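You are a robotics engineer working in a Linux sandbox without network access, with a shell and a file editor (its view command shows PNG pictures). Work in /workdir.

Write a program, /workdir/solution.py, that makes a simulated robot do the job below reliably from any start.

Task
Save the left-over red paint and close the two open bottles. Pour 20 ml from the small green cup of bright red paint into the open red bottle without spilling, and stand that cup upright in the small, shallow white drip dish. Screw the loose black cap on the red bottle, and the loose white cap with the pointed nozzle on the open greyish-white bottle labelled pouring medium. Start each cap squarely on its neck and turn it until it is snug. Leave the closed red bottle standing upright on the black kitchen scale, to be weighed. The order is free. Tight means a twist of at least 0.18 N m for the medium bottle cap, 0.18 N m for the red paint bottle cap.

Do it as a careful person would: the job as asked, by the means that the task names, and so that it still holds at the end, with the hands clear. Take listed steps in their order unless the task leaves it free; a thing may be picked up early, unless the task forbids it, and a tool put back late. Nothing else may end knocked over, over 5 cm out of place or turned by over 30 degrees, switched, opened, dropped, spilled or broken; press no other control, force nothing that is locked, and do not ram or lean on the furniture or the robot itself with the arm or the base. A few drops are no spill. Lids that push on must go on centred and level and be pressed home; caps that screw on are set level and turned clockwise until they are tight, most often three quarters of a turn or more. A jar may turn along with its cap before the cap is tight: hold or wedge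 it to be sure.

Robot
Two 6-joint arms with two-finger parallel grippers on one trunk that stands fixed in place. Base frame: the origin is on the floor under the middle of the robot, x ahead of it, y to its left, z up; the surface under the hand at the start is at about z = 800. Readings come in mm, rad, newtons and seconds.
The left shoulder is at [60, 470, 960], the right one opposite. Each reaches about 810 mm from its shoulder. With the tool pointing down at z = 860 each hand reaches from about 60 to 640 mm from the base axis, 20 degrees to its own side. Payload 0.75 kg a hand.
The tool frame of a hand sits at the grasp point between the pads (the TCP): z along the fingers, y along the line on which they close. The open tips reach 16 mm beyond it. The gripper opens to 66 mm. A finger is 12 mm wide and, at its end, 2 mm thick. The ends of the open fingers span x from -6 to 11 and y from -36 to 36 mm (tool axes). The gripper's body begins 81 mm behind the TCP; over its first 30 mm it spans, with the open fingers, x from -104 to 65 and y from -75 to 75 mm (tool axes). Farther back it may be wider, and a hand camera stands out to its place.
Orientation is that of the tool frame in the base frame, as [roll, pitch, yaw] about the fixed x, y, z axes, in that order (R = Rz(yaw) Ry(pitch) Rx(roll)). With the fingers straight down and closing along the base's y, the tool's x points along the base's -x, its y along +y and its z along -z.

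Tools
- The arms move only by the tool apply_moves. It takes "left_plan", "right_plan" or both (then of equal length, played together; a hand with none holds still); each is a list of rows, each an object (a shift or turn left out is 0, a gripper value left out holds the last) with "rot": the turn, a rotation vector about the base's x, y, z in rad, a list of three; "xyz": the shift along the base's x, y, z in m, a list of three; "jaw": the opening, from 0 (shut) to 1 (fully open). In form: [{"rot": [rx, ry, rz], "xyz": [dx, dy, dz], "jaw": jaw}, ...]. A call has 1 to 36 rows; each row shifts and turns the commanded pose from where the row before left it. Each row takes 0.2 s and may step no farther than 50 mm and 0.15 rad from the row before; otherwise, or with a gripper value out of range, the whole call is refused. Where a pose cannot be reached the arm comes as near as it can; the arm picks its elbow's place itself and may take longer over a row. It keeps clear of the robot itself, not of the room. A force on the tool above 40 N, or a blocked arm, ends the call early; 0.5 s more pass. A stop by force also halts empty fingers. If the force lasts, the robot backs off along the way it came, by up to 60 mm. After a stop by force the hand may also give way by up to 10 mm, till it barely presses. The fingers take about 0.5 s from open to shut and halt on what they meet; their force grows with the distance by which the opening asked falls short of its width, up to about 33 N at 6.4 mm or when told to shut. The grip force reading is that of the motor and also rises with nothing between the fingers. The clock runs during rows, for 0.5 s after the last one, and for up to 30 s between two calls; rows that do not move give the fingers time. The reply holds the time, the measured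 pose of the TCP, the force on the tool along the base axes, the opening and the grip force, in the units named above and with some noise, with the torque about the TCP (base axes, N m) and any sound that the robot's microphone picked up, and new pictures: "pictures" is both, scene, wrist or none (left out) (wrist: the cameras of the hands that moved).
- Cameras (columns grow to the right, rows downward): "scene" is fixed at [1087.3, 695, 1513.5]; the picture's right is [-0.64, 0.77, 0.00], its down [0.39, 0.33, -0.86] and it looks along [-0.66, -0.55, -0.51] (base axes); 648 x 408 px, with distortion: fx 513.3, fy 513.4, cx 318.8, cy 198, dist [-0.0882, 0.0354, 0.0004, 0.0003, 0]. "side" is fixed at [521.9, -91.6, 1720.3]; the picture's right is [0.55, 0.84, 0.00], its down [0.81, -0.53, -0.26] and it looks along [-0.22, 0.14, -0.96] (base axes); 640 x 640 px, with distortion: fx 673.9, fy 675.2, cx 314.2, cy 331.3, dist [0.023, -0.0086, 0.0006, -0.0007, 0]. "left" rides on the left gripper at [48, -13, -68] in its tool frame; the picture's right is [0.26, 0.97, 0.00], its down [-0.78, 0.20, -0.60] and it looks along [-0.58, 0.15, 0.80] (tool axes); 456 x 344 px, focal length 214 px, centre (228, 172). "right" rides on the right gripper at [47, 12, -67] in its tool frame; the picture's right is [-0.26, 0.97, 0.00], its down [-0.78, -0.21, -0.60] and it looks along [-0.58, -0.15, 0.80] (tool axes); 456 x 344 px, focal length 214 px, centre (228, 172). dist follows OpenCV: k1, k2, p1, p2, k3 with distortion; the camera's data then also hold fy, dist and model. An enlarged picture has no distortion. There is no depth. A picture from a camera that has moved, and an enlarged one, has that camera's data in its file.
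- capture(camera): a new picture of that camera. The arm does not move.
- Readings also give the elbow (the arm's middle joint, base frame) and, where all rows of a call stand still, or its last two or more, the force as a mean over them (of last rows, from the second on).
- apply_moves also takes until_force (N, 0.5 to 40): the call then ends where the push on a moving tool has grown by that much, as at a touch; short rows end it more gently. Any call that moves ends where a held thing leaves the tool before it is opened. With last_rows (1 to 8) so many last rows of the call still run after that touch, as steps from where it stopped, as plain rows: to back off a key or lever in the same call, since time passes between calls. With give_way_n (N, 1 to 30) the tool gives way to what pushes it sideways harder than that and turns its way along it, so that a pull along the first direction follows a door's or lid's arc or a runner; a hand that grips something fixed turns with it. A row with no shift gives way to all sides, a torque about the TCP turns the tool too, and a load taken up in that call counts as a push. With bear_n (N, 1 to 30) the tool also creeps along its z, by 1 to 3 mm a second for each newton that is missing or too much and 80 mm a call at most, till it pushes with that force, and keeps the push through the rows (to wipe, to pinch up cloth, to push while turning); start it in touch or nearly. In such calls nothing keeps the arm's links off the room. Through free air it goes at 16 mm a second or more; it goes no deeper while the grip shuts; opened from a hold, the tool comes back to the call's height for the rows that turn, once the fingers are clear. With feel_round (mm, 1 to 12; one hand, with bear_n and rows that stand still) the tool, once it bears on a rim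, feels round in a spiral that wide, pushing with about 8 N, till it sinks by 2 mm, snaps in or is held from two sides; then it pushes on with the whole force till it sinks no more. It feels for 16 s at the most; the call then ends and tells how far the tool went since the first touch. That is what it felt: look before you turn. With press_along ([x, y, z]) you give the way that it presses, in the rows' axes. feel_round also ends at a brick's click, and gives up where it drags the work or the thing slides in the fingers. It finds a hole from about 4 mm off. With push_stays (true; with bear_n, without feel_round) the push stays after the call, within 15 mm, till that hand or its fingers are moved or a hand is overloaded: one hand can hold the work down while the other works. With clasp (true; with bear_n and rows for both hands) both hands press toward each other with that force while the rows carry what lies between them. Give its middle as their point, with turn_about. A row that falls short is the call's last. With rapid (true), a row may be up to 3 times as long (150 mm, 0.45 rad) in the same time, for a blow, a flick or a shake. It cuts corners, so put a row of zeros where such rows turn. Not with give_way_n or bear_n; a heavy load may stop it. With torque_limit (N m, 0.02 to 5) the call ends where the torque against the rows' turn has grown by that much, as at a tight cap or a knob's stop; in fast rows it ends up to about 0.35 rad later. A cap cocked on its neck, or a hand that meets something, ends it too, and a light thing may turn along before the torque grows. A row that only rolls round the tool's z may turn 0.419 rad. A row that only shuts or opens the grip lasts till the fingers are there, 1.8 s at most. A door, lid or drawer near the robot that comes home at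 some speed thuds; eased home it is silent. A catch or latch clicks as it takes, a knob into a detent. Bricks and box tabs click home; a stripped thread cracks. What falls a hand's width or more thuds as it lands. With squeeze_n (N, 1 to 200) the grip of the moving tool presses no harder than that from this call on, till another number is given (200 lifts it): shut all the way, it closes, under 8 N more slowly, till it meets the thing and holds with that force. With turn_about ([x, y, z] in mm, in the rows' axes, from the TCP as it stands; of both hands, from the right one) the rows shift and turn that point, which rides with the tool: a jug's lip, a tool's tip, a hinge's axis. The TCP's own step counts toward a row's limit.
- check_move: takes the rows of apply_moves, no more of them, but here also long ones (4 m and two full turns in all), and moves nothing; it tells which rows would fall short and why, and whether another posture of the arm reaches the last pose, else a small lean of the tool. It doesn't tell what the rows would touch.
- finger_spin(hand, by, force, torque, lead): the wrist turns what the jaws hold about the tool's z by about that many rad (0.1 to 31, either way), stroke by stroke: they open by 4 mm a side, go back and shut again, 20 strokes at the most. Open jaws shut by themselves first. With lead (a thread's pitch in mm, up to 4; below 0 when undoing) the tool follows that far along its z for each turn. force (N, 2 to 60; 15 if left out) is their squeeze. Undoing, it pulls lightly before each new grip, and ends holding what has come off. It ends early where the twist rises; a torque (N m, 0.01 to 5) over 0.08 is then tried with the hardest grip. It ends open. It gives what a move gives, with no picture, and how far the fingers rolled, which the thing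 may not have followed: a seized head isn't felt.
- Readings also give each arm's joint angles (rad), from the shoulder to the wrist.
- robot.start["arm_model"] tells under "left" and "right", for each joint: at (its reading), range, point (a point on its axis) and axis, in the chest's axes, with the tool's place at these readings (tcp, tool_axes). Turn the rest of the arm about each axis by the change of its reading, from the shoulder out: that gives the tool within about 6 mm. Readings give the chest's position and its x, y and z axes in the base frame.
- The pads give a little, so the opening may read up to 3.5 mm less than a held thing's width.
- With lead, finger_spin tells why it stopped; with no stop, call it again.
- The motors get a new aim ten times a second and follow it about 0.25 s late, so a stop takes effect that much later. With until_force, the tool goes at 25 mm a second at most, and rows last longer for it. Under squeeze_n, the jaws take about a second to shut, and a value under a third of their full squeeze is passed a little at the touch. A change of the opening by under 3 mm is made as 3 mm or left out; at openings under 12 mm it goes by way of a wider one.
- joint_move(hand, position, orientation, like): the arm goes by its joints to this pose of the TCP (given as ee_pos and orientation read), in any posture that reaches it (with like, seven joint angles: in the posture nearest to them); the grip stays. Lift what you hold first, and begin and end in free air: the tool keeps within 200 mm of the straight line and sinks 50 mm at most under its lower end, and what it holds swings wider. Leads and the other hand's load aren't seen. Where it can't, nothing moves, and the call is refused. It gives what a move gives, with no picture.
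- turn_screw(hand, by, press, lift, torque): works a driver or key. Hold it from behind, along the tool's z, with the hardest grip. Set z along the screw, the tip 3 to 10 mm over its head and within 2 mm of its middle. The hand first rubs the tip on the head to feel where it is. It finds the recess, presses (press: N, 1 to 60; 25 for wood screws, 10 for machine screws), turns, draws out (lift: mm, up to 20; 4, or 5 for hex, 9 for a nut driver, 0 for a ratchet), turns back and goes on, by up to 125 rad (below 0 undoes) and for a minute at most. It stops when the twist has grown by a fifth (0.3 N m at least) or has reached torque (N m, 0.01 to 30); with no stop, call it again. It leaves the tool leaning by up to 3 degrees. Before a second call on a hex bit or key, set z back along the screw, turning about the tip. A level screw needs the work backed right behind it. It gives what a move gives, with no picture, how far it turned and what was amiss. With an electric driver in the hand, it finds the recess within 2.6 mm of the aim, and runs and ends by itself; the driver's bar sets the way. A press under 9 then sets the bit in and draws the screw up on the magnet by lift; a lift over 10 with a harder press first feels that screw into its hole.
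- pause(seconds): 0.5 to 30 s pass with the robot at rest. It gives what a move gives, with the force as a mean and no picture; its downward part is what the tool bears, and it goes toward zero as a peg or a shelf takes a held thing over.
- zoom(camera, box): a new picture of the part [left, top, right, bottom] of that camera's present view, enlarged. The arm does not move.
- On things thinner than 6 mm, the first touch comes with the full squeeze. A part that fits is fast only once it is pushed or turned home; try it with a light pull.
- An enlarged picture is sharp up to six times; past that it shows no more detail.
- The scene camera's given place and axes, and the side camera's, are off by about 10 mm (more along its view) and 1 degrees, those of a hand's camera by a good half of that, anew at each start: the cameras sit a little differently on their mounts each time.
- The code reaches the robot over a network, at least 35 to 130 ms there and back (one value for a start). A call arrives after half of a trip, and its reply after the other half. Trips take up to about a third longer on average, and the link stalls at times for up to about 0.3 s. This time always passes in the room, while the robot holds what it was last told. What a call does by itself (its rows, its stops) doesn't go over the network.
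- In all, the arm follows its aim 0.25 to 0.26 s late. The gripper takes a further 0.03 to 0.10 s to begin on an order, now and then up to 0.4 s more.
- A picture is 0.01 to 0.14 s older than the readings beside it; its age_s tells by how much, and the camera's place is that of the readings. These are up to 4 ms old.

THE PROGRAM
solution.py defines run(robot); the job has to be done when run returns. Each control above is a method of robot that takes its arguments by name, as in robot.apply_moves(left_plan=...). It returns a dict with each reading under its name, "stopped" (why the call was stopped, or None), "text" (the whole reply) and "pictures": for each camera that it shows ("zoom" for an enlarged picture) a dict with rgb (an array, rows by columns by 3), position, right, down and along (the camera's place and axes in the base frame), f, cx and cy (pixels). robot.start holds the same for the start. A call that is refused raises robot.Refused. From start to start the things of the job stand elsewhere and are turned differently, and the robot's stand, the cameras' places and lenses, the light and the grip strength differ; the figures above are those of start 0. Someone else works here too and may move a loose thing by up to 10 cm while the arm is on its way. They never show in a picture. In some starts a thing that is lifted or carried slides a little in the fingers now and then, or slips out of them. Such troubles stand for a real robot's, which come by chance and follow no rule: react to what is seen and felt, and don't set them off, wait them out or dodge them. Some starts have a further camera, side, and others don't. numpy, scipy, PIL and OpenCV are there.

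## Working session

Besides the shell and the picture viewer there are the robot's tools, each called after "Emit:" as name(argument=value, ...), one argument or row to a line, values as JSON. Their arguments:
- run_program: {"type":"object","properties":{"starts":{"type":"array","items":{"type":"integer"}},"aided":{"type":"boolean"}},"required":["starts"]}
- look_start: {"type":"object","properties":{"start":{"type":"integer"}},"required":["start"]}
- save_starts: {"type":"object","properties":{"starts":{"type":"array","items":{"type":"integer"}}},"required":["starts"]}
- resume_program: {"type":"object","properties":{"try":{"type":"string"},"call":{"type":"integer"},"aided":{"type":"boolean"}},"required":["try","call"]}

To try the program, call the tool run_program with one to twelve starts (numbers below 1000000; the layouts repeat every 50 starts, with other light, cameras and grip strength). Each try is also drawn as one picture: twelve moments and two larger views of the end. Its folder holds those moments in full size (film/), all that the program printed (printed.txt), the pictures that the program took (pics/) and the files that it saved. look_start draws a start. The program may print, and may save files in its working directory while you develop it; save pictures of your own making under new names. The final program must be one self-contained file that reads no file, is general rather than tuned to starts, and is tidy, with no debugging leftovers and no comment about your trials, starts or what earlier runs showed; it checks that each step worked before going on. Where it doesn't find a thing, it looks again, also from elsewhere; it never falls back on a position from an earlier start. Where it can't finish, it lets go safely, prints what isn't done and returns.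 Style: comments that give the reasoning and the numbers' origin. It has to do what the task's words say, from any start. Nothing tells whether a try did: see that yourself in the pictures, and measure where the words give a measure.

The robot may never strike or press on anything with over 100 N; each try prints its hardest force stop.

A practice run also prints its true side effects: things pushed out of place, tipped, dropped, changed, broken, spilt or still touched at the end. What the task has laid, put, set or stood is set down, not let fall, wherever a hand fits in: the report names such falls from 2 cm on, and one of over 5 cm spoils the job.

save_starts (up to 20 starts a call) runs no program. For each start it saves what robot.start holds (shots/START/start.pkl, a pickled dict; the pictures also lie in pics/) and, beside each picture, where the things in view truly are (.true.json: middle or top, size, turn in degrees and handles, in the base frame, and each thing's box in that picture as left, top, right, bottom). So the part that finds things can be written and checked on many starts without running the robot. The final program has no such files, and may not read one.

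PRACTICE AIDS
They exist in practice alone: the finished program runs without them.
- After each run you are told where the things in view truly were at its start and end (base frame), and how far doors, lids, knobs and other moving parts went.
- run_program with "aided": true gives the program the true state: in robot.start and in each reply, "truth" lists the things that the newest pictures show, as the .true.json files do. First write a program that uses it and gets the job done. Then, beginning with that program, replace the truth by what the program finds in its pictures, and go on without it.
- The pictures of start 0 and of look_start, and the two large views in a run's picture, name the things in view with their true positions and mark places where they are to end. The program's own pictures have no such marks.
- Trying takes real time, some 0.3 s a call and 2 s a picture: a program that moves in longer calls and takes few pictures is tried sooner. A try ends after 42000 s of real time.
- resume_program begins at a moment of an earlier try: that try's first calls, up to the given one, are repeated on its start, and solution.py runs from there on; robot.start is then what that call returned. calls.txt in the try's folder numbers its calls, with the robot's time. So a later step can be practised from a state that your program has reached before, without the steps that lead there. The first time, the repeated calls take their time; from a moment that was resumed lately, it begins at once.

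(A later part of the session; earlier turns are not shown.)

```bash
cd /workdir; cat dev/src/70_plan.py
```

```text
# ---------------------------------------------------------------- planning

# Things travel this high above what they stand on: more than the arm sags on its way, and so low
# that a thing which slips has no real fall.
HOVER = 25.0
AROUND = np.radians(np.arange(0, 360, 20))
TILTS = (0, 0.3, -0.3, 0.6, -0.6, 0.9, -0.9)
PAD, TIPS = np.array([0, 0, 9.0]), np.array([[-3, 0, 16], [8.5, 0, 16]])  # in the tool's frame

# A way to have a hand at a thing: the thing's pose, the tool's in the thing's frame, and the joint
# angles with the hand drawn back from it.
Stance = namedtuple("Stance", "cost arm pose grip joints")


def cheapest(options):
    return min(filter(None, options), key=lambda option: option[0], default=None)


def grip_pose(height, azimuth, tilt):
    """The tool's pose in a thing's frame: the pads on its axis, the fingers' lowest corner at that height."""
    R = tool_axes(azimuth, tilt)
    return Pose(UP * (height - ((TIPS - PAD) @ R[2]).min()) - R @ PAD, R)


def drawn_back(thing, grip):
    """The grip, moved back along the fingers till their tips are 20 mm above or beside the thing."""
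    above = (thing.shape.height + 20 - grip.at(TIPS)[:, 2].min()) / max(-grip.axis[2], 0.01)
    beside = (thing.shape.radius + 32) / max(norm(grip.axis[:2]), 0.01)
    return grip.shifted(-grip.axis * max(40, min(above, beside)))


def strain(q):
    """A cost for a rolled forearm, a nearly straight wrist and a wrist near the end of its roll."""
    return 0.5 * abs(q[3]) + 3 * max(0, 0.4 - abs(q[4])) + 0.1 * abs(q[5]) + 2 * max(0, abs(q[5]) - 2.6)


class Room:
    """What an arm must keep clear of: the table, the other arm, the things (but for some) and more points."""

    def __init__(self, world, arm, but=(), more=()):
        self.arm, self.kin = arm, arm.kin
        self.cloud = np.concatenate([thing.pose.at(thing.shape.skin) for thing in world.others(*but)] + list(more)
                                    + [other.posture.points() for other in world.eyes.arms.values() if other is not arm])

    def clearance(self, q, gap, load=None, grip=None):
        posture = Posture(self.kin, q, gap)
        least = min(np.min(posture.distances(self.cloud)), posture.tool.at(Posture.SKIN)[:, 2].min() - TABLE_Z)
        if load:
            least = min(least, -load.shape.depth((grip * posture.tool.inverse()).at(self.cloud)).max())
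        return least

    def stance(self, thing, pose, grip):
        """Rates a grip on a thing at a pose, with the ways in and up; None if it won't do."""
        tool, back = pose * grip, pose * drawn_back(thing, grip)
        poses = [back, tool.shifted((back.p - tool.p) / 2), tool, tool.shifted(UP * (HOVER + 10))]
        path = self.kin.trace(poses, slack=10)
        if path is None or Posture(self.kin, path[2], 66).distances(pose.at(thing.shape.skin))[1].min() < 8:
            return None
        clear = min(self.clearance(q, thing.opening) for q in path)
        if clear < 7:
            return None
        stretched = self.kin.inverse(poses[3], slack=30) is None
        cost = strain(path[2]) + 0.6 * norm(grip.axis[:2]) + 0.5 * stretched + 4 * max(0, 1 - clear / 30) ** 2
        return Stance(cost, self.arm, pose, grip, path[0])

    def grips(self, thing, pose, tilts=TILTS, height=None):
        """All stances at a standing thing, the best first. The cup's wall is only parallel across its
        spout, and up to half a radian on from there, away from the deeper of its two dents."""
        azimuths = (bearing(pose.R.T @ (pose.p - self.kin.shoulder)) + AROUND if thing.round
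                    else np.add.outer([0, np.pi], [0, -0.25, -0.5]).ravel())
        stances = (self.stance(thing, pose, grip_pose(height or thing.grip, azimuth, tilt))
                   for azimuth, tilt in product(azimuths, tilts))
        return sorted(filter(None, stances), key=lambda stance: stance.cost)

    def put(self, thing, grip, like, place, yaws=AROUND):
        """The best stance that stands a gripped thing at a place, coming from joint angles like."""
        stances = filter(None, (self.stance(thing, Pose(place, rot_z(yaw)), grip) for yaw in yaws))
        return cheapest(stance._replace(cost=stance.cost + self.change(stance.joints, like)) for stance in stances)

    @staticmethod
    def change(q, like):
        """A cost for turning the wrist's joints; past half a turn the short way would cross their stops."""
        moved = abs(q - like)[3:]
        return 0.15 * moved.sum() + 10 * (moved.max() > 2.9)

    def route(self, goal):
        """Joint angles by which the empty hand swings to a goal: straight, or rising at either end."""
        def raised(q):
            tool = self.kin.forward(q)
            inward = -heading(bearing(tool.p - self.kin.shoulder))
            for up, back in ((80, 0), (0, 70), (80, 70), (170, 0), (170, 70), (170, 140)):
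                yield self.kin.inverse(tool.shifted(UP * up + inward * back), q)

        def clear(a, b):
            steps = int(abs(b - a) @ [25, 25, 20, 8, 10, 6]) + 2  # about every 20 mm
            return min(min(self.clearance(q, gap), self.kin.forward(q).p[2] - TABLE_Z - 20)
                       for q in np.linspace(a, b, steps))
        start, gap = self.arm.joints, self.arm.gap
        wanted = min(25, clear(start, start) - 3, clear(goal, goal) - 3)
        ends = [[(q, clear(end, q)) for q in [end, *raised(end)] if q is not None] for end in (start, goal)]
        best = min(5, wanted), None
        for (a, out), (b, into) in sorted(product(*ends), key=lambda o: norm(o[0][0] - start) + norm(o[1][0] - goal)):
            least = min(out, into) if min(out, into) <= best[0] else min(out, into, clear(a, b))
            if least > best[0]:
                best = least, [q for q in (a, b) if q is not start and q is not goal] + [goal]
                if least >= wanted:
                    break
        if best[1] is None:
            raise Trouble(f"the {self.arm.name} hand has no free way")
        return best[1]

    def carry(self, thing, grip, start, goal, like, gap):
        """Tool poses by which a thing goes upright from start to goal, as low as it can; or None."""
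        def clear(path):
            return min(self.clearance(q, gap, thing, grip) for q in path)
        first, best = self.kin.trace([start], like), (2, None)
        aside = np.cross(UP, heading(bearing(goal.p - start.p)))
        ways = product((0, 30, 60, 110, 170), (0, 50, -50, 100, -100, 150, -150))
        for lift, detour in sorted(ways, key=lambda way: way[0] + 0.4 * abs(way[1])) if first else ():
            top = max(start.p[2], goal.p[2]) + lift
            up, over = (end.shifted(UP * (top - end.p[2])) for end in (start, goal))
            corners = [start, up] + [self.arm.between(up, over, 0.5).shifted(aside * detour)] * (detour != 0) + [over, goal]
            corners, path = corners[:1] + [b for a, b in zip(corners, corners[1:]) if norm(b.minus(a)) > 0.01], first
            for a, b in zip(corners, corners[1:]):
                leg = path and self.arm.straight(a, b, 75, path[-1])
                path = leg and path + leg
            least = clear(path) if path else 0
            if least > best[0]:
                best = least, corners[1:]
                if least > min(20, clear(path[:1]) - 3, clear(path[-1:]) - 3):
                    break
        return best[1]


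class Pouring:
    """How the cup is held to the bottle. Tipped toward its spout, the paint creeps out at the dents
    beside it; so it goes over the round side of the rim."""

    LIP = np.array([-27.9, 0, 53.6])
    # What the cup's cone holds (ml) up to its lip at a tilt (degrees), integrated from its shape.
    TILT = np.array([20, 28, 36, 40, 44, 48, 52, 56, 60, 64, 68, 72, 76, 80, 84])
    HOLDS = np.array([75.6, 67, 57.5, 52.2, 46.4, 39.9, 33.3, 27, 21.3, 16.1, 11.5, 7.6, 4.2, 1.6, 0])

    def __init__(self, bottle, azimuth):
        self.bottle, self.azimuth = bottle, azimuth

    def cup(self, degrees):
        """The cup's pose at a tilt. The paint clings to the wall and drops some 10 mm behind the lip,
        so the lip goes 8 mm past the mouth's middle, as low as leaves the wall 4 mm off the neck.
        Nearly upright, the cup can't get that far and keeps back."""
        shape, tilt = self.bottle.shape, np.radians(degrees)
        cos, sin = np.cos(tilt + 0.096), np.sin(tilt + 0.096)  # of the wall, which flares by 5 in 52
        gap = 4 + 4 * max(0, 1 - tilt / 0.5)
        radii, below = shape.radii[-18:, 0], shape.height - shape.heights[-18:]
        high = np.clip((gap + (radii[-2] + 8) * cos) / sin, 8, 28)
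        across = min(8, (((high + below) * sin - gap) / max(cos, 0.01) - radii).min())
        R = rot_z(self.azimuth) @ rot_y(tilt) @ rot_z(np.pi)
        return Pose(self.bottle.pose.at(UP * shape.height) + heading(self.azimuth) * across + UP * high - R @ self.LIP, R)

    def ready(self):
        """Where the cup arrives and leaves: a little back from the bottle."""
        return self.cup(0).shifted(UP * 10 - heading(self.azimuth) * 20)

    def tilt_for(self, degrees, ml):
        """The tilt at which ml more have run out than at the given one."""
        return np.interp(ml - np.interp(degrees, self.TILT, self.HOLDS), -self.HOLDS, self.TILT)


class Planner:
    """Chooses hands, grips and places."""

    def __init__(self, world):
        self.world = world
        self.scale, self.cup, self.red, self.dish = (world.things[name] for name in ("scale", "cup", "red bottle", "dish"))
        # The strip between the things, as first found, is known to be table.
        feet = np.concatenate([thing.pose.at(thing.shape.skin) for thing in world.others()])
        self.strip = np.arange(feet[:, 0].min() + 35, self.scale.pose.p[0] + 80, 20), np.arange(feet[:, 1].min(), feet[:, 1].max(), 20)

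    def free_arms(self):
        return [arm for arm in self.world.eyes.arms.values() if not arm.load]

    def spots(self, thing, near=None):
        """Free places on the table, in the strip or near a given one; the nearest and roomiest first."""
        grid = self.strip if near is None else np.add.outer(near[:2], [0, -20, 20])
        places = np.array([(x, y, TABLE_Z) for x, y in product(*grid)])
        cloud = Room(self.world, thing.carrier or self.free_arms()[0], [thing]).cloud
        cloud = cloud[cloud[:, 2] < TABLE_Z + 250]
        room = norm(places[:, None, :2] - cloud[:, :2]).min(1) - thing.shape.radius
        order = np.argsort(norm(places - (thing.pose.p if near is None else near)) - np.minimum(room, 60) / (1 / 3 if near is None else 2))
        return [place for place in places[order[room[order] > 25]] if self.world.on_surface(place)[2] == TABLE_Z]

    def carriable(self, room, thing, pick, goal):
        start = pick.pose.shifted(UP * HOVER) * pick.grip
        return room.carry(thing, pick.grip, start, goal * pick.grip, pick.joints, thing.opening - 12) is not None

    def transfer(self, thing, pose, place, yaws=AROUND):
        """The best stance in which to take a thing at a pose, so as to stand it at a place."""
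        options = []
        for arm in self.free_arms():
            room, least = Room(self.world, arm, [thing]), np.inf
            for pick in room.grips(thing, pose):
                put = pick.cost < least and room.put(thing, pick.grip, pick.joints, place, yaws)
                if put:
                    least = min(least, pick.cost + put.cost)
                    options.append((pick.cost + put.cost, room, pick, put))
        for cost, room, pick, put in sorted(options, key=lambda option: option[0])[:6]:
            if self.carriable(room, thing, pick, put.pose.shifted(UP * HOVER)):
                return pick._replace(cost=cost)
        return None

    def stopover(self, thing, plan):
        """A pose on the table to which a thing can be brought, and from which plan(pose) has a way."""
        options = []
        for place in self.spots(thing)[::3]:
            for yaw in [bearing(thing.pose.R[:, 0])] if thing.round else AROUND[::3]:
                onward = plan(Pose(place, rot_z(yaw)))
                yaws = yaw + np.array([0, -0.2, 0.2]) if not thing.round or thing.name == "medium bottle" else AROUND
                there = onward and self.transfer(thing, thing.pose, place, yaws)
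                if there:
                    options.append((onward.cost + there.cost, place, yaws))
            if len(options) > 3:
                break
        if not options:
            raise Trouble(f"no hand can get at the {thing.name} as it stands")
        return cheapest(options)[1:]

    def pourings(self, room, grip, like):
        """For a grip on the cup, the best direction to pour in: (cost, pouring, joint angles), or None."""
        options = []
        for azimuth in AROUND:
            pouring = Pouring(self.red, azimuth)
            cups = [pouring.ready()] + [pouring.cup(degrees) for degrees in range(0, 85, 12)]
            path = room.kin.trace([cup * grip for cup in cups], slack=15)
            clear = min(room.clearance(q, 50) for q in path) if path else 0
            if clear > 8:
                cost = (np.mean([strain(q) for q in path[4:]]) + 0.5 * abs(np.diff(path, axis=0))[:, 3].sum()
                        + room.change(path[0], like) + 3 * max(0, 1 - clear / 20) ** 2)
                options.append((cost, pouring, path))
        return cheapest(options)

    def pour_grip(self, pose):
        """The best stance at the cup for pouring; better if it also reaches the dish."""
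        options = []
        for arm in self.free_arms():
            room = Room(self.world, arm, [self.cup])
            for pick in room.grips(self.cup, pose):
                pour = pick.cost < min([option.cost for option in options], default=np.inf) and self.pourings(room, pick.grip, pick.joints)
                if pour and self.carriable(room, self.cup, pick, pour[1].ready()):
                    put = room.put(self.cup, pick.grip, pour[2][0], self.dish.pose.p)
                    options.append(pick._replace(cost=pick.cost + pour[0] + min(put.cost if put else 4, 4)))
        return cheapest(options)

    def lookout(self, arm, pourer, path):
        """Joint angles at which a hand's camera sees the scale's display while the other pours."""
        postures = [Posture(pourer.kin, q, 50) for q in path]
        room = Room(self.world, arm, more=[posture.points() for posture in postures])
        corners = self.scale.pose.at(DISPLAY + np.array(list(product((-16, 16), (-36, 0, 36), [0]))))
        middle, lens = corners.mean(0), self.world.eyes.lens[arm.name]
        for distance, z, swing, tilt in product((200, 260, 320, 380), (1050, 1120), (0, 0.35, -0.35), (0.3, 0.6, 0.9)):
            azimuth = bearing(middle - arm.kin.shoulder) + swing
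            place = middle - heading(azimuth) * distance + UP * (z - middle[2])
            q = arm.kin.inverse(Pose(place, tool_axes(azimuth, tilt)), slack=15)
            if q is None or strain(q) > 1 or room.clearance(q, 66) < 50:
                continue
            lens.pose = arm.kin.forward(q) * arm.cal.seat()
            screens = postures[3:] + [Posture(arm.kin, q, 60)] + self.world.others(self.scale, self.cup)
            if lens.inside(lens.pixels(corners), 25).all() and not any(s.hides(corners, lens.pose.p).any() for s in screens):
                return q
        return None

    def side_hold(self, arm, bottle, pose):
        """A grip on the bottle's body from the side: nearly level, so that the other hand can turn
        above it, and so high that the camera clears the table."""
        return cheapest(Room(self.world, arm, [bottle]).grips(bottle, pose, [1.48], 76))

    def on_neck(self, arm, bottle, pose, cap):
        """The upright tool's pose with a cap on the mouth, the wrist wound back for a full stroke."""
        place = pose.at(UP * bottle.shape.height) + UP * grip_pose(cap.grip, 0, 0).p[2]
        return Pose(place, tool_axes(bearing(place - arm.kin.shoulder), 0, -STROKE))

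    def work_place(self, bottle, cap):
        """Where one hand can hold the bottle while the other turns the cap: (place, holder, turner)."""
        turner, holder = sorted(self.free_arms(), key=lambda arm: norm(cap.pose.p - arm.kin.shoulder))
        around, options = Room(self.world, turner, [bottle, cap]), []
        for place in [bottle.pose.p] * int(bottle.pose.p[2] < TABLE_Z + 5) + self.spots(bottle):
            pose = Pose(place, bottle.pose.R)
            top = self.on_neck(turner, bottle, pose, cap)
            path = turner.kin.trace([top.shifted(UP * (cap.shape.height + 5)), top.shifted(UP * -14)], slack=10)
            hold = path and self.side_hold(holder, bottle, pose)
            if not hold or min(around.clearance(path[1] + [0, 0, 0, 0, 0, -turner.kin.side * a], 50) for a in range(6)) < 20:
                continue
            taken = [pose.at(bottle.shape.skin), Posture(holder.kin, holder.kin.inverse(pose * hold.grip, hold.joints), 60).points()]
            fetch = cheapest(Room(self.world, turner, [bottle, cap], taken).grips(cap, cap.pose, [0]))
            moved = norm(place - bottle.pose.p)
            options.append((hold.cost + (fetch.cost if fetch else 5) + moved / 300 + (moved > 0), place))
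            if len(options) > 25:
                break
        for _, place in sorted(options, key=lambda option: option[0])[:6]:
            if norm(place - bottle.pose.p) == 0 or self.transfer(bottle, bottle.pose, place):
                return place, holder, turner
        if not options:
            raise Trouble(f"there is no room to work on the {bottle.name}")
        return cheapest(options)[1], holder, turner
```

```bash
cd /workdir; cat dev/src/80_job.py
```

```text
# ---------------------------------------------------------------- handling things

class Hands:
    """Takes, carries and sets down things, and checks each of these steps."""

    def __init__(self, robot):
        self.link = Link(robot)
        self.arms = {name: Arm(self.link, name) for name in ("left", "right")}
        self.eyes = Eyes(self.link, self.arms)
        self.world = World(self.eyes)
        self.planner = None

    def travel(self, arm, goal):
        for q in Room(self.world, arm).route(goal):
            arm.swing(q)

    def park(self, arm):
        """In front of its shoulder, above everything and out of the fixed cameras' way."""
        goal = arm.kin.inverse(Pose(arm.kin.shoulder + [240, 0, 170], tool_axes(0)))
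        if abs(goal - arm.joints).max() > 0.1:
            self.travel(arm, goal)

    def look_closer(self):
        """Pictures from the free hands, high over the table."""
        views = []
        for arm in self.arms.values():
            if not arm.load:
                for q in survey_joints(arm):
                    self.travel(arm, q)
                    views.append(self.eyes.look(arm))
                self.park(arm)
        return views

    def look_around(self):
        """The first time, this calibrates the cameras and the arms."""
        if self.planner:
            self.world.find_all([view for name in self.eyes.fixed for view in self.eyes.quarters(name)], self.look_closer)
        else:
            self.world.find_all(self.eyes.survey(self.park), self.look_closer)
            self.planner = Planner(self.world)

    def grasp(self, thing, plan, squeeze=None):
        """Closes a hand on a thing in the stance that plan(pose) chooses, and returns that arm. Where
        plan has none, the thing is first brought to a place where it has."""
        arm = None
        for _ in range(5):
            stance = plan(thing.pose)
            if arm and (not stance or stance.arm is not arm):
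                self.park(arm)
            if not stance:
                self.bring(thing, *self.planner.stopover(thing, plan), direct=True)
                continue
            arm = stance.arm
            arm.jaws(thing.opening)
            self.travel(arm, stance.joints)
            back = drawn_back(thing, stance.grip)
            arm.settle(thing.pose * back, within=3)
            if self.world.refresh(arm, thing):
                continue
            self.world.measure(thing, arm)
            # The fingertips are lined up just before they pass the thing, and again at the grip.
            arm.go(thing.pose * back.shifted(back.axis * 15), 50, within=1, height=2)
            arm.go(thing.pose * stance.grip, 50, within=0.8, height=1.2)
            arm.load = thing
            arm.jaws(0, squeeze or thing.squeeze)
            # The pads give up to 3.5 mm, and a paper cup some more.
            width = 2 * np.interp(stance.grip.at(PAD)[2], thing.shape.heights, thing.shape.radii.mean(1))
            if -8 < arm.gap - width < 4:
                return arm
            raise Trouble(f"the fingers closed to {arm.gap:.0f} mm on the {thing.name}, which is {width:.0f} mm wide")
        raise Trouble(f"the {thing.name} can't be gripped")

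    def take(self, thing, plan):
        arm = self.grasp(thing, plan)
        # Closing has drawn the thing, or the soft arm, to the middle between the fingers.
        thing.carrier, thing.held = arm, arm.pose.inverse() * thing.pose
        thing.held.p[1] -= thing.held.at(UP * thing.grip)[1]
        thing.width = arm.gap
        arm.go(arm.pose.shifted(UP * HOVER), 40, within=4)
        self.check_hold(arm)
        return arm

    def check_hold(self, arm):
        if arm.gap < arm.load.width - 6:
            raise Trouble(f"the {arm.load.name} has slipped out of the fingers")

    def carry(self, arm, goal):
        thing = arm.load
        grip = thing.held.inverse()
        way = Room(self.world, arm, [thing]).carry(thing, grip, arm.pose, goal * grip, arm.joints, arm.gap)
        if way is None:
            raise Trouble(f"there is no free way for the {thing.name}")
        for pose in way:
            arm.go(pose, 90, within=4)
        self.check_hold(arm)

    def stance_at(self, arm, place, yaws):
        thing = arm.load
        return Room(self.world, arm, [thing]).put(thing, thing.held.inverse(), arm.joints, place, yaws)

    def put(self, arm, place, yaws=AROUND, support=None):
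        """Stands the carried thing at a place, which is in the support's frame if there is one."""
        def target():
            return support.pose.at(place) if support else place
        thing = arm.load
        for _ in range(4):
            stance = self.stance_at(arm, target(), yaws)
            if not stance:
                raise Trouble(f"the {thing.name} can't be set down there as it is held")
            self.carry(arm, stance.pose.shifted(UP * HOVER))
            if not self.world.refresh(arm, support):
                break
        if support and support.round:
            self.world.measure(support, arm)
        self.world.measure_held(thing, arm)
        goal, grip = Pose(target(), stance.pose.R), thing.held.inverse()
        # Lined up once above the dish's rim and once inside it, the thing is set down with a light touch.
        for height in (16, 6):
            arm.go(goal.shifted(UP * height) * grip, 25, within=1, height=2.5, point=thing.held.p)
        for _ in range(3):
            arm.line(goal.shifted(-UP * 1.5) * grip, 15)
            if thing.pose.p[2] < goal.p[2] + 1:
                break
        self.check_hold(arm)
        if thing.pose.p[2] > goal.p[2] + 6:
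            arm.line(arm.pose.shifted(UP * HOVER), 30)
            raise Trouble(f"the {thing.name} came down on something")
        thing.rest = Pose(np.r_[thing.pose.p[:2], goal.p[2]], goal.R)
        self.release(arm)
        self.park(arm)

    def release(self, arm):
        """Opens the hand and draws it back."""
        thing = arm.load
        arm.jaws(thing.opening)
        arm.load = thing.carrier = None
        grip = thing.pose.inverse() * arm.pose
        back = thing.pose * drawn_back(thing, grip)
        if arm.straight(arm.pose, back, 60, arm.joints) is None:  # at the end of the reach: also inward
            back = back.shifted(-25 * heading(bearing(back.p - arm.kin.shoulder)))
        arm.line(back, 60)

    def bring(self, thing, place, yaws=AROUND, support=None, direct=False):
        """Moves a thing to a place and sees that it stands there."""
        def target():
            return support.pose.at(place) if support else place

        def plan(pose):
            stance = self.planner.transfer(thing, pose, target(), yaws)
            if direct and not stance:
                raise Trouble(f"no hand can move the {thing.name}")
            return stance
        arm = thing.carrier
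        if arm and not self.stance_at(arm, target(), yaws):
            self.set_aside(arm)
        self.put(thing.carrier or self.take(thing, plan), place, yaws, support)
        self.world.measure(thing)

    def set_aside(self, arm):
        for place in self.planner.spots(arm.load):
            if self.stance_at(arm, place, AROUND):
                return self.put(arm, place)
        raise Trouble(f"there is no room to set the {arm.load.name} down")

    def let_go(self):
        """Leaves both hands empty and parked, whatever they were doing; the higher hand goes first."""
        for arm in sorted(self.arms.values(), key=lambda arm: -arm.pose.p[2]):
            thing = arm.load
            if thing and thing.carrier:
                try:
                    self.check_hold(arm)
                    self.set_aside(arm)
                except Trouble:
                    self.lower(arm)
            if arm.load:
                self.release(arm)
            self.park(arm)

    def lower(self, arm):
        """The last resort for a thing that is still held: straight down, till it touches."""
        thing = arm.load
        rest = Pose(self.world.on_surface(thing.pose.p), rot_z(bearing(thing.pose.R[:, 0])))
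        if arm.gap > thing.width - 6:
            try:
                arm.line(rest * thing.held.inverse(), 25)
            except Trouble as trouble:
                print(f"While lowering the {thing.name}: {trouble}")
        thing.rest = rest


# ---------------------------------------------------------------- the job

ML = 20
DENSITY = 1.12  # g/ml: the scale's gain over the fall of the paint's level in the cup
# A reading of this much twist (N m) is well over the 0.18 asked, with the wrist's friction of up to 0.1 taken off.
TIGHT = 0.38
STROKE = 2.75  # the wrist rolls this far (rad) to either side of its middle
SUNK = 13.4  # how far (mm) a tight cap reaches down over its neck


class Job(Hands):
    def __init__(self, robot):
        super().__init__(robot)
        things = self.world.things
        self.scale, self.cup, self.dish = things["scale"], things["cup"], things["dish"]
        self.red, self.medium = things["red bottle"], things["medium bottle"]
        self.caps = {self.red: things["black cap"], self.medium: things["white cap"]}
        self.tare, self.home = None, None

    def steps(self):
        return [("find the things", self.look_around),
                ("pour 20 ml into the red bottle", self.pour),
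                ("stand the cup in the dish", self.cup_to_dish),
                ("close the red bottle", lambda: self.close(self.red)),
                ("stand the red bottle on the scale", self.red_to_scale),
                ("close the medium bottle", lambda: self.close(self.medium)),
                ("put the medium bottle back", self.medium_home),
                ("see that all is still in place", self.last_look)]

    def red_to_scale(self):
        if norm(self.red.pose.p - self.scale.pose.at(PAN)) > 30:
            self.bring(self.red, PAN, support=self.scale)

    def cup_to_dish(self):
        def inside():
            return not self.cup.carrier and norm((self.cup.pose.p - self.dish.pose.p)[:2]) < 6
        if not inside():
            self.bring(self.cup, UP * 1.5, support=self.dish)  # the dish's floor is that thick
        if not inside():
            raise Trouble("the cup stands beside the dish's middle")

    def medium_home(self):
        """It was only moved to be worked on, so it goes back where it stood, facing as it did."""
        if self.home and norm(self.medium.pose.p - self.home.p) > 20:
            places = self.planner.spots(self.medium, self.home.p)
            if places:
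                self.bring(self.medium, places[0], bearing(self.home.R[:, 0]) + np.array([0, -0.12, 0.12]))

    def last_look(self):
        self.look_around()
        self.cup_to_dish()
        self.red_to_scale()

    # -------- pouring

    def weigh(self, cameras):
        """The scale's reading, from the first of the cameras that shows it; that one moves to the front."""
        for name in list(cameras) * 2:
            view = self.eyes.close_up(name, self.scale.pose.at(DISPLAY), 45)
            grams = view and read_display(view, self.scale.pose)
            if grams is not None:
                cameras.sort(key=lambda camera: camera != name)
                return grams
        raise Trouble("no camera can read the scale")

    def tip(self, arm, pouring, start, end, rate):
        """Tilts the cup from start to end (degrees) at a rate (degrees a second)."""
        tilts = start + (end - start) * arm.eased(abs(end - start) / (0.2 * rate))
        path = arm.kin.trace([pouring.cup(degrees) * self.cup.held.inverse() for degrees in tilts], arm.joints)
        if path is None:
            raise Trouble("the arm can't tilt the cup so far")
        arm.follow(path, rest=0)

    def pour(self):
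        """The bottle stands on the scale, so that the scale tells how much has gone in."""
        self.red_to_scale()
        arm = self.take(self.cup, self.planner.pour_grip)
        watcher = self.planner.free_arms()[0]
        for _ in range(4):
            best = self.planner.pourings(Room(self.world, arm, [self.cup]), self.cup.held.inverse(), arm.joints)
            if not best:
                raise Trouble("the cup can't be brought to the bottle as it is held")
            _, pouring, path = best
            self.carry(arm, pouring.ready())
            lookout = self.planner.lookout(watcher, arm, path)
            if lookout is not None:
                watcher.jaws(66)
                self.travel(watcher, lookout)
                self.eyes.look(watcher)
            if not self.world.refresh(arm, self.red):
                break
            self.park(watcher)
        if norm(self.red.pose.p - self.scale.pose.at(PAN)) > 50:
            raise Trouble("the red bottle no longer stands on the scale's pan")
        self.world.measure(self.red, arm, watcher)
        self.world.measure_held(self.cup, arm, watcher)
        cameras = [watcher.name, *self.eyes.fixed]
        if self.tare is None:
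            self.tare = np.median([self.weigh(cameras) for _ in range(3)])
        arm.go(pouring.cup(0) * self.cup.held.inverse(), 30, within=2)
        self.dose(arm, pouring, lambda: (self.weigh(cameras) - self.tare) / DENSITY)
        arm.line(pouring.ready() * self.cup.held.inverse(), 30)
        self.park(watcher)

    def dose(self, arm, pouring, poured):
        """Tilts in steps till paint runs; what has run out at that tilt then tells the tilt for the
        rest. The steps are wide because the thick paint stalls at the lip after small ones."""
        tilt, goal = 0, 24  # a cup filled to 10 mm below its rim only begins to run beyond this
        ml = first = poured()
        try:
            while ml < ML - 2:
                if tilt >= Pouring.TILT[-1]:
                    raise Trouble(f"the cup is empty after {ml:.0f} ml")
                start, tilt = tilt, goal
                self.tip(arm, pouring, start, tilt, 8)
                arm.settle(pouring.cup(tilt) * self.cup.held.inverse(), 2, self.cup.held.at(Pouring.LIP), tries=2)
                self.check_hold(arm)
                readings = [poured()]
                while readings[-1] < ML - 0.5 and (len(readings) < 3 or readings[-1] > readings[-3] + 0.5):
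                    self.link.call("pause", seconds=0.7)
                    readings.append(poured())
                ml = readings[-1]
                if ml > first + 40:
                    raise Trouble("the cup or the hand rests on the bottle")
                goal = min(tilt + 6 if ml < first + 1.5 else pouring.tilt_for(tilt, ML - ml), Pouring.TILT[-1])
        finally:
            # Tilted back a little, the cup stays over the mouth till the last drops have fallen.
            self.tip(arm, pouring, tilt, max(tilt - 15, 0), 20)
            self.link.call("pause", seconds=3)
            self.tip(arm, pouring, max(tilt - 15, 0), 0, 12)
        print(f"{poured():.1f} ml poured")

    # -------- closing

    def close(self, bottle):
        cap = self.caps[bottle]
        if bottle is self.medium:
            self.home = self.home or bottle.pose
        place, holder, turner = self.planner.work_place(bottle, cap)
        if norm(place - bottle.pose.p) > 0:
            self.bring(bottle, place)
        self.grasp(bottle, lambda pose: self.planner.side_hold(holder, bottle, pose), 28)
        self.take(cap, lambda pose: cheapest(Room(self.world, turner, [cap]).grips(cap, pose, [0])))
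        self.seat(bottle, cap, holder, turner)
        self.screw(bottle, cap, turner)
        self.release(turner)
        self.park(turner)
        self.release(holder)
        self.park(holder)
        del self.world.things[cap.name]
        bottle.shape = bottle.shape.topped(cap.shape, bottle.shape.height - SUNK)
        bottle.grip += 4 * (bottle is self.medium)  # now it is taken by its cap
        self.world.measure(bottle)

    def seat(self, bottle, cap, holder, turner):
        """Brings the cap down squarely over the neck."""
        top = self.planner.on_neck(turner, bottle, bottle.pose, cap)
        self.carry(turner, top.shifted(UP * 20) * cap.held)
        self.eyes.look(turner)
        self.world.measure_held(cap, turner)
        self.world.measure(bottle, turner)
        if cap.held.axis @ -UP < np.cos(0.08):
            raise Trouble(f"the {cap.name} sits askew in the fingers")
        mouth = bottle.pose.at(UP * bottle.shape.height)
        top = top.shifted(mouth - (top * cap.held).p)
        for height in (8, 3, -2):
            turner.go(top.shifted(UP * height), 15, within=0.6, height=2.5, point=cap.held.p)
        turner.line(top.shifted(UP * -7), 10)
        turner.line(top.shifted(UP * -10), 10)

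    def screw(self, bottle, cap, turner):
        def roll(angle, down=0.0):
            q = turner.joints
            q = turner.kin.inverse(turner.pose.shifted(-UP * down), q) if down else q
            turner.follow([q + [0, 0, 0, 0, 0, -turner.kin.side * angle]], rest=0)

        def twist():
            return turner.reading("wrist_torque") @ turner.pose.axis

        def left():
            return STROKE + turner.kin.side * turner.joints[5]
        mouth = bottle.pose.at(UP * bottle.shape.height)
        for stroke in range(4):
            turner.jaws(0)
            while left() > 0.1 and twist() < TIGHT:
                step = 0.25 if twist() < 0.15 else 0.07
                roll(step, 0.6 * step)
            sunk = mouth[2] - cap.pose.p[2]
            if twist() >= TIGHT:
                break
            tool = turner.pose
            cap.rest, cap.carrier = cap.pose, None
            turner.jaws(2 * cap.shape.radius + 14)
            roll(left() - 2 * STROKE)
            turner.settle(Pose(tool.p, tool.R @ rot_z(-2 * STROKE)), height=1.5)
            cap.carrier, cap.held = turner, turner.pose.inverse() * cap.rest
        else:
            raise Trouble(f"the {cap.name} turns and turns without getting tight")
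        cap.rest = cap.pose
        if sunk < SUNK - 4:
            raise Trouble(f"the {cap.name} is tight {SUNK - sunk:.0f} mm too high")


def run(robot):
    job = Job(robot)
    steps, failures = job.steps(), 0
    while steps and failures < 4:
        try:
            if failures:
                job.let_go()
                job.look_around()
            steps[0][1]()
            steps, failures = steps[1:], 0
        except (Trouble, robot.Refused) as trouble:
            print(f"Trying to {steps[0][0]}: {trouble}")
            failures += 1
    if steps:
        try:
            job.let_go()
        except (Trouble, robot.Refused) as trouble:
            print(f"Trying to let go: {trouble}")
        print("Not done: " + "; ".join(name for name, _ in steps))
```

```bash
cd /workdir; cat dev/dbg.py dev/off.py dev/layouts.py dev/show.py dev/tfind.py dev/e9.py
```

```text
# ---- development helpers
import pickle, time, types
np.set_printoptions(suppress=True,precision=2,linewidth=170)
LOG=[]
_take=Eyes.take
def _logged(self,name,box=None):
    v=_take(self,name,box); v.truth=self.link.readings.get('truth'); v.time=self.link.readings.get('time_s'); v.tag=TAG[0]; v.box=box
    LOG.append(v); return v
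Eyes.take=_logged
TAG=['']
def plain(o):
    if isinstance(o,Pose): return ('pose',o.p,o.R)
    if isinstance(o,Posture): return ('posture',plain(o.__dict__))
    if isinstance(o,(list,tuple)): return [plain(x) for x in o]
    if isinstance(o,dict): return {k:plain(x) for k,x in o.items()}
    if isinstance(o,View): return {k:plain(x) for k,x in o.__dict__.items() if not k.startswith('_')}
    return o
def dump(extra=None):
    pickle.dump((plain(LOG),plain(extra)),open('log.pkl','wb'))
def truth(link):
    return {t['name']:t for t in link.readings.get('truth') or []}
def save_state(name,link,arms,eyes,extra=None):
    """for resume_program"""
    st=dict(arms={n:dict(kin=a.kin.__dict__,x=a.cal.x,mount=a.cal.mount,sight=a.cal.sightings,local=a.cal.local,lead=a.lead) for n,a in arms.items()},
            lens=eyes.lens,fixed=eyes.fixed,table=eyes.table.__dict__,extra=extra,calls=CALLS[0],readings={k:v for k,v in link.readings.items() if k!='pictures'})
    pickle.dump(plain(st),open(f'state_{name}.pkl','wb')); print('state',name,'at call',CALLS[0])
CALLS=[0]
_call=Link.call
def _counted(self,control,**a):
    CALLS[0]+=1
    return _call(self,control,**a)
Link.call=_counted
def unplain(o):
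    if isinstance(o,tuple) and o and isinstance(o[0],str) and o[0]=='pose': return Pose(o[1],o[2])
    if isinstance(o,tuple) and o and isinstance(o[0],str) and o[0]=='posture':
        v=Posture.__new__(Posture); v.__dict__.update(unplain(o[1])); return v
    if isinstance(o,list): return [unplain(x) for x in o]
    if isinstance(o,dict):
        d={k:unplain(x) for k,x in o.items()}
        if 'rgb' in d and 'K' in d:
            v=View.__new__(View); v.__dict__.update(d); return v
        return d
    return o
def load_state(robot,path):
    st=unplain(pickle.load(open(path,'rb')))
    link=Link(robot); link.readings=dict(st['readings']); link.readings.update(robot.start); CALLS[0]=st['calls']
    arms={}
    for n,d in st['arms'].items():
        a=Arm.__new__(Arm); a.link,a.name=link,n; a.kin=Kinematics.__new__(Kinematics); a.kin.__dict__.update(d['kin'])
        a.cal=Calibration(a.kin,d['mount']); a.cal.x=d['x']; a.cal.sightings=[tuple(s) for s in d['sight']]; a.cal.local=d.get('local',np.zeros(6)); a.lead=d['lead']; arms[n]=a
    eyes=Eyes.__new__(Eyes); eyes.link,eyes.arms,eyes.lens,eyes.fixed=link,arms,st['lens'],st['fixed']
    eyes.table=TableMap.__new__(TableMap); eyes.table.__dict__.update(st['table'])
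    return link,arms,eyes,st['extra']
NAMES=['red paint cup','red paint bottle','pouring medium bottle','shallow drip dish','red paint bottle cap','medium bottle cap']
MOVES=[]; CMD={}
_send=Arm.send
def _tracked(self,rows,**o):
    c=CMD.get(self.name) or self.read_pose(); q0=self.read_joints(); cs=[c]
    for r in rows: c=c.plus(np.r_[np.array(r.get('xyz',[0,0,0]))*1000,r.get('rot',[0,0,0])]); cs.append(c)
    s=_send(self,rows,**o); CMD[self.name]=c
    MOVES.append(dict(arm=self.name,cmd=cs,q0=q0,q=self.read_joints(),gap=self.gap,o=o,stopped=s,F=self.reading('wrist_force'),T=self.reading('wrist_torque'),tag=TAG[0],kin=self.kin.__dict__,t=self.link.readings['time_s']))
    return s
Arm.send=_tracked
def dump(extra=None):
    pickle.dump((plain(LOG),plain(extra)),open('log.pkl','wb')); pickle.dump(plain(MOVES),open('moves.pkl','wb'))
import sys,pickle,glob,json,time; sys.path.insert(0,'/workdir/dev')
from lib import *
from mont import mont
np.set_printoptions(suppress=True,precision=2,linewidth=170)
def unplain(o):
    if isinstance(o,tuple) and o[0]=='pose': return Pose(o[1],o[2])
    if isinstance(o,tuple) and o[0]=='posture':
        v=Posture.__new__(Posture); v.__dict__.update(unplain(o[1])); return v
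    if isinstance(o,list): return [unplain(x) for x in o]
    if isinstance(o,dict):
        d={k:unplain(x) for k,x in o.items()}
        if 'rgb' in d and 'K' in d:
            v=View.__new__(View); v.__dict__.update(d); return v
        return d
    return o
def load(run):
    a,b=pickle.load(open(run+'/log.pkl','rb')); return unplain(a),unplain(b)
def bgr(v): return v.rgb[...,::-1].copy()
def draw(v,shape,pose,scale=2,col=(0,255,0),im=None,gain=1.4):
    if im is None: im=cv2.resize(np.clip(bgr(v)*gain,0,255).astype(np.uint8),None,fx=scale,fy=scale,interpolation=cv2.INTER_CUBIC)
    P,_=shape.outline(pose.inverse().at(v.pose.p))
    for u in (v.pixels(pose.at(P))+.5)*scale-.5:
        if abs(u).max()<1e4: cv2.circle(im,(int(u[0]*16),int(u[1]*16)),14,col,-1,cv2.LINE_AA,4)
    return im
def crop(im,v,c,rad,scale,size=400):
    u=(v.pixels(c)+.5)*scale; r=v.f*rad/norm(c-v.pose.p)*scale
    M=np.array([[size/2/r,0,size/2-u[0]*size/2/r],[0,size/2/r,size/2-u[1]*size/2/r]])
    return cv2.warpAffine(im,M,(size,size),flags=cv2.INTER_LINEAR)
from off import *
def layout(s):
    T={}
    for f in glob.glob(f'/workdir/shots/{s}/pics/*.true.json'):
        d=json.load(open(f)); d=d if isinstance(d,list) else d.get('things',d)
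        for t in d: T.setdefault(t['name'],t)
    return T
if __name__=='__main__':
    L=np.array([60,470]);R=np.array([60,-470])
    st=pickle.load(open('shots/0/start.pkl','rb')); k=Kinematics(st,'left'); print(k.low,k.high)
    print('s  cupL cupR spout-rel | redL redR | medL medR | dishL dishR | panL | blackR whiteR | shift')
    for s in range(50):
        T=layout(s); P=lambda n: np.array((T[n].get('centre') or T[n].get('top'))[:2]) if n in T else np.full(2,np.nan)
        c=P('red paint cup'); rel=np.degrees(wrap(np.radians(T['red paint cup']['yaw']+20)-bearing(c-L)))
        print('%2d %4.0f %4.0f %4.0f | %4.0f %4.0f | %4.0f %4.0f | %4.0f %4.0f | %4.0f | %4.0f %4.0f |'%(s,norm(c-L),norm(c-R),rel,norm(P('red paint bottle')-L),norm(P('red paint bottle')-R),norm(P('pouring medium bottle')-L),norm(P('pouring medium bottle')-R),norm(P('shallow drip dish')-L),norm(P('shallow drip dish')-R),norm(P('kitchen scale pan')-L),norm(P('red paint bottle cap')-R),norm(P('medium bottle cap')-R)),(P('kitchen scale')-[380,250]).astype(int))
from off import *
run=sys.argv[1]; tags=sys.argv[2].split(','); cols=int(sys.argv[3]); size=int(sys.argv[4]); sel=eval('np.s_['+sys.argv[5]+']') if len(sys.argv)>5 else np.s_[:]
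V,X=load('runs/'+run)
vs=[v for v in V if any(v.tag.startswith(t) for t in tags) or tags==['all']][sel]
ims=[]
for v in vs:
    s=size/v.rgb.shape[1]
    im=draw(v,SHAPES[v.fit[0]],v.fit[1],1.5) if hasattr(v,'fit') else np.clip(bgr(v)*1.3,0,255).astype(np.uint8)
    im=cv2.resize(im,(size,int(v.rgb.shape[0]*s)),interpolation=cv2.INTER_AREA); h=int(size*.755)
    if im.shape[0]>h: im=im[(im.shape[0]-h)//2:][:h]
    ims.append(im)
mont(ims,'dev/m1.png',cols,1,[f'{v.tag} {v.name} {v.time}' for v in vs]); print(len(vs))
from off import *
TRUE={'scale':'kitchen scale','cup':'red paint cup','dish':'shallow drip dish','red bottle':'red paint bottle','medium bottle':'pouring medium bottle','black cap':'red paint bottle cap','white cap':'medium bottle cap'}
for run in sorted(glob.glob(sys.argv[1])):
    V,T=load(run); vs=[v for v in V if getattr(v,'used',0) and v.name not in sys.argv[2:]]
    st=pickle.load(open('shots/%s/start.pkl'%run.split('start')[1],'rb'))
    for v in vs: v.white=np.percentile(st['pictures'][v.name]['rgb'].mean(2),85)
    print({v.name:round(v.white) for v in vs},[round(np.percentile(v.rgb.mean(2),85)) for v in vs])
    W=World(None); t0=time.time(); out=[]
    for n,th in W.things.items():
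        ok=W.search(th,vs,(200,-500),(800,500)); t=T[TRUE[n]]
        if not ok: out.append(n+' NOT FOUND'); continue
        out.append('%s %s %.2f/%.2f'%(n[:5],(th.pose.p[:2]-t['centre'][:2]).round().astype(int),W.likeness(th,th.pose,vs)[0],tone_share(th,th.pose,vs,W.hider(th)))+(' %d'%np.degrees(wrap(bearing(th.pose.R[:,0])-np.radians(t['yaw']))) if n=='cup' else ''))
    print(run[-7:],' | '.join(out),round(time.time()-t0))
def park(arm): arm.swing(arm.kin.inverse(Pose([300,470*arm.kin.side,1130],tool_axes(0))))
def run(robot):
    link=Link(robot); arms={n:Arm(link,n) for n in ('left','right')}; eyes=Eyes(link,arms); T=truth(link); t0=time.process_time()
    try:
        TAG[0]='survey'; views=eyes.survey(park)
        for v in LOG:
            v.used=any(v is w for w in views)
            for t in v.truth or []: T[t['name']]=t
        TAG[0]='cup'
        for c in eyes.fixed: eyes.close_up(c,np.array(T['red paint cup']['centre']),45)
        TAG[0]='display'
        for c in eyes.fixed: eyes.close_up(c,np.array(T['kitchen scale']['centre'])+[-88,0,9],40)
        print(len(views),[getattr(v,'support',0) for v in views if v.name in arms],list(eyes.fixed),round(time.process_time()-t0,1),CALLS)
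    finally: dump(T)
```

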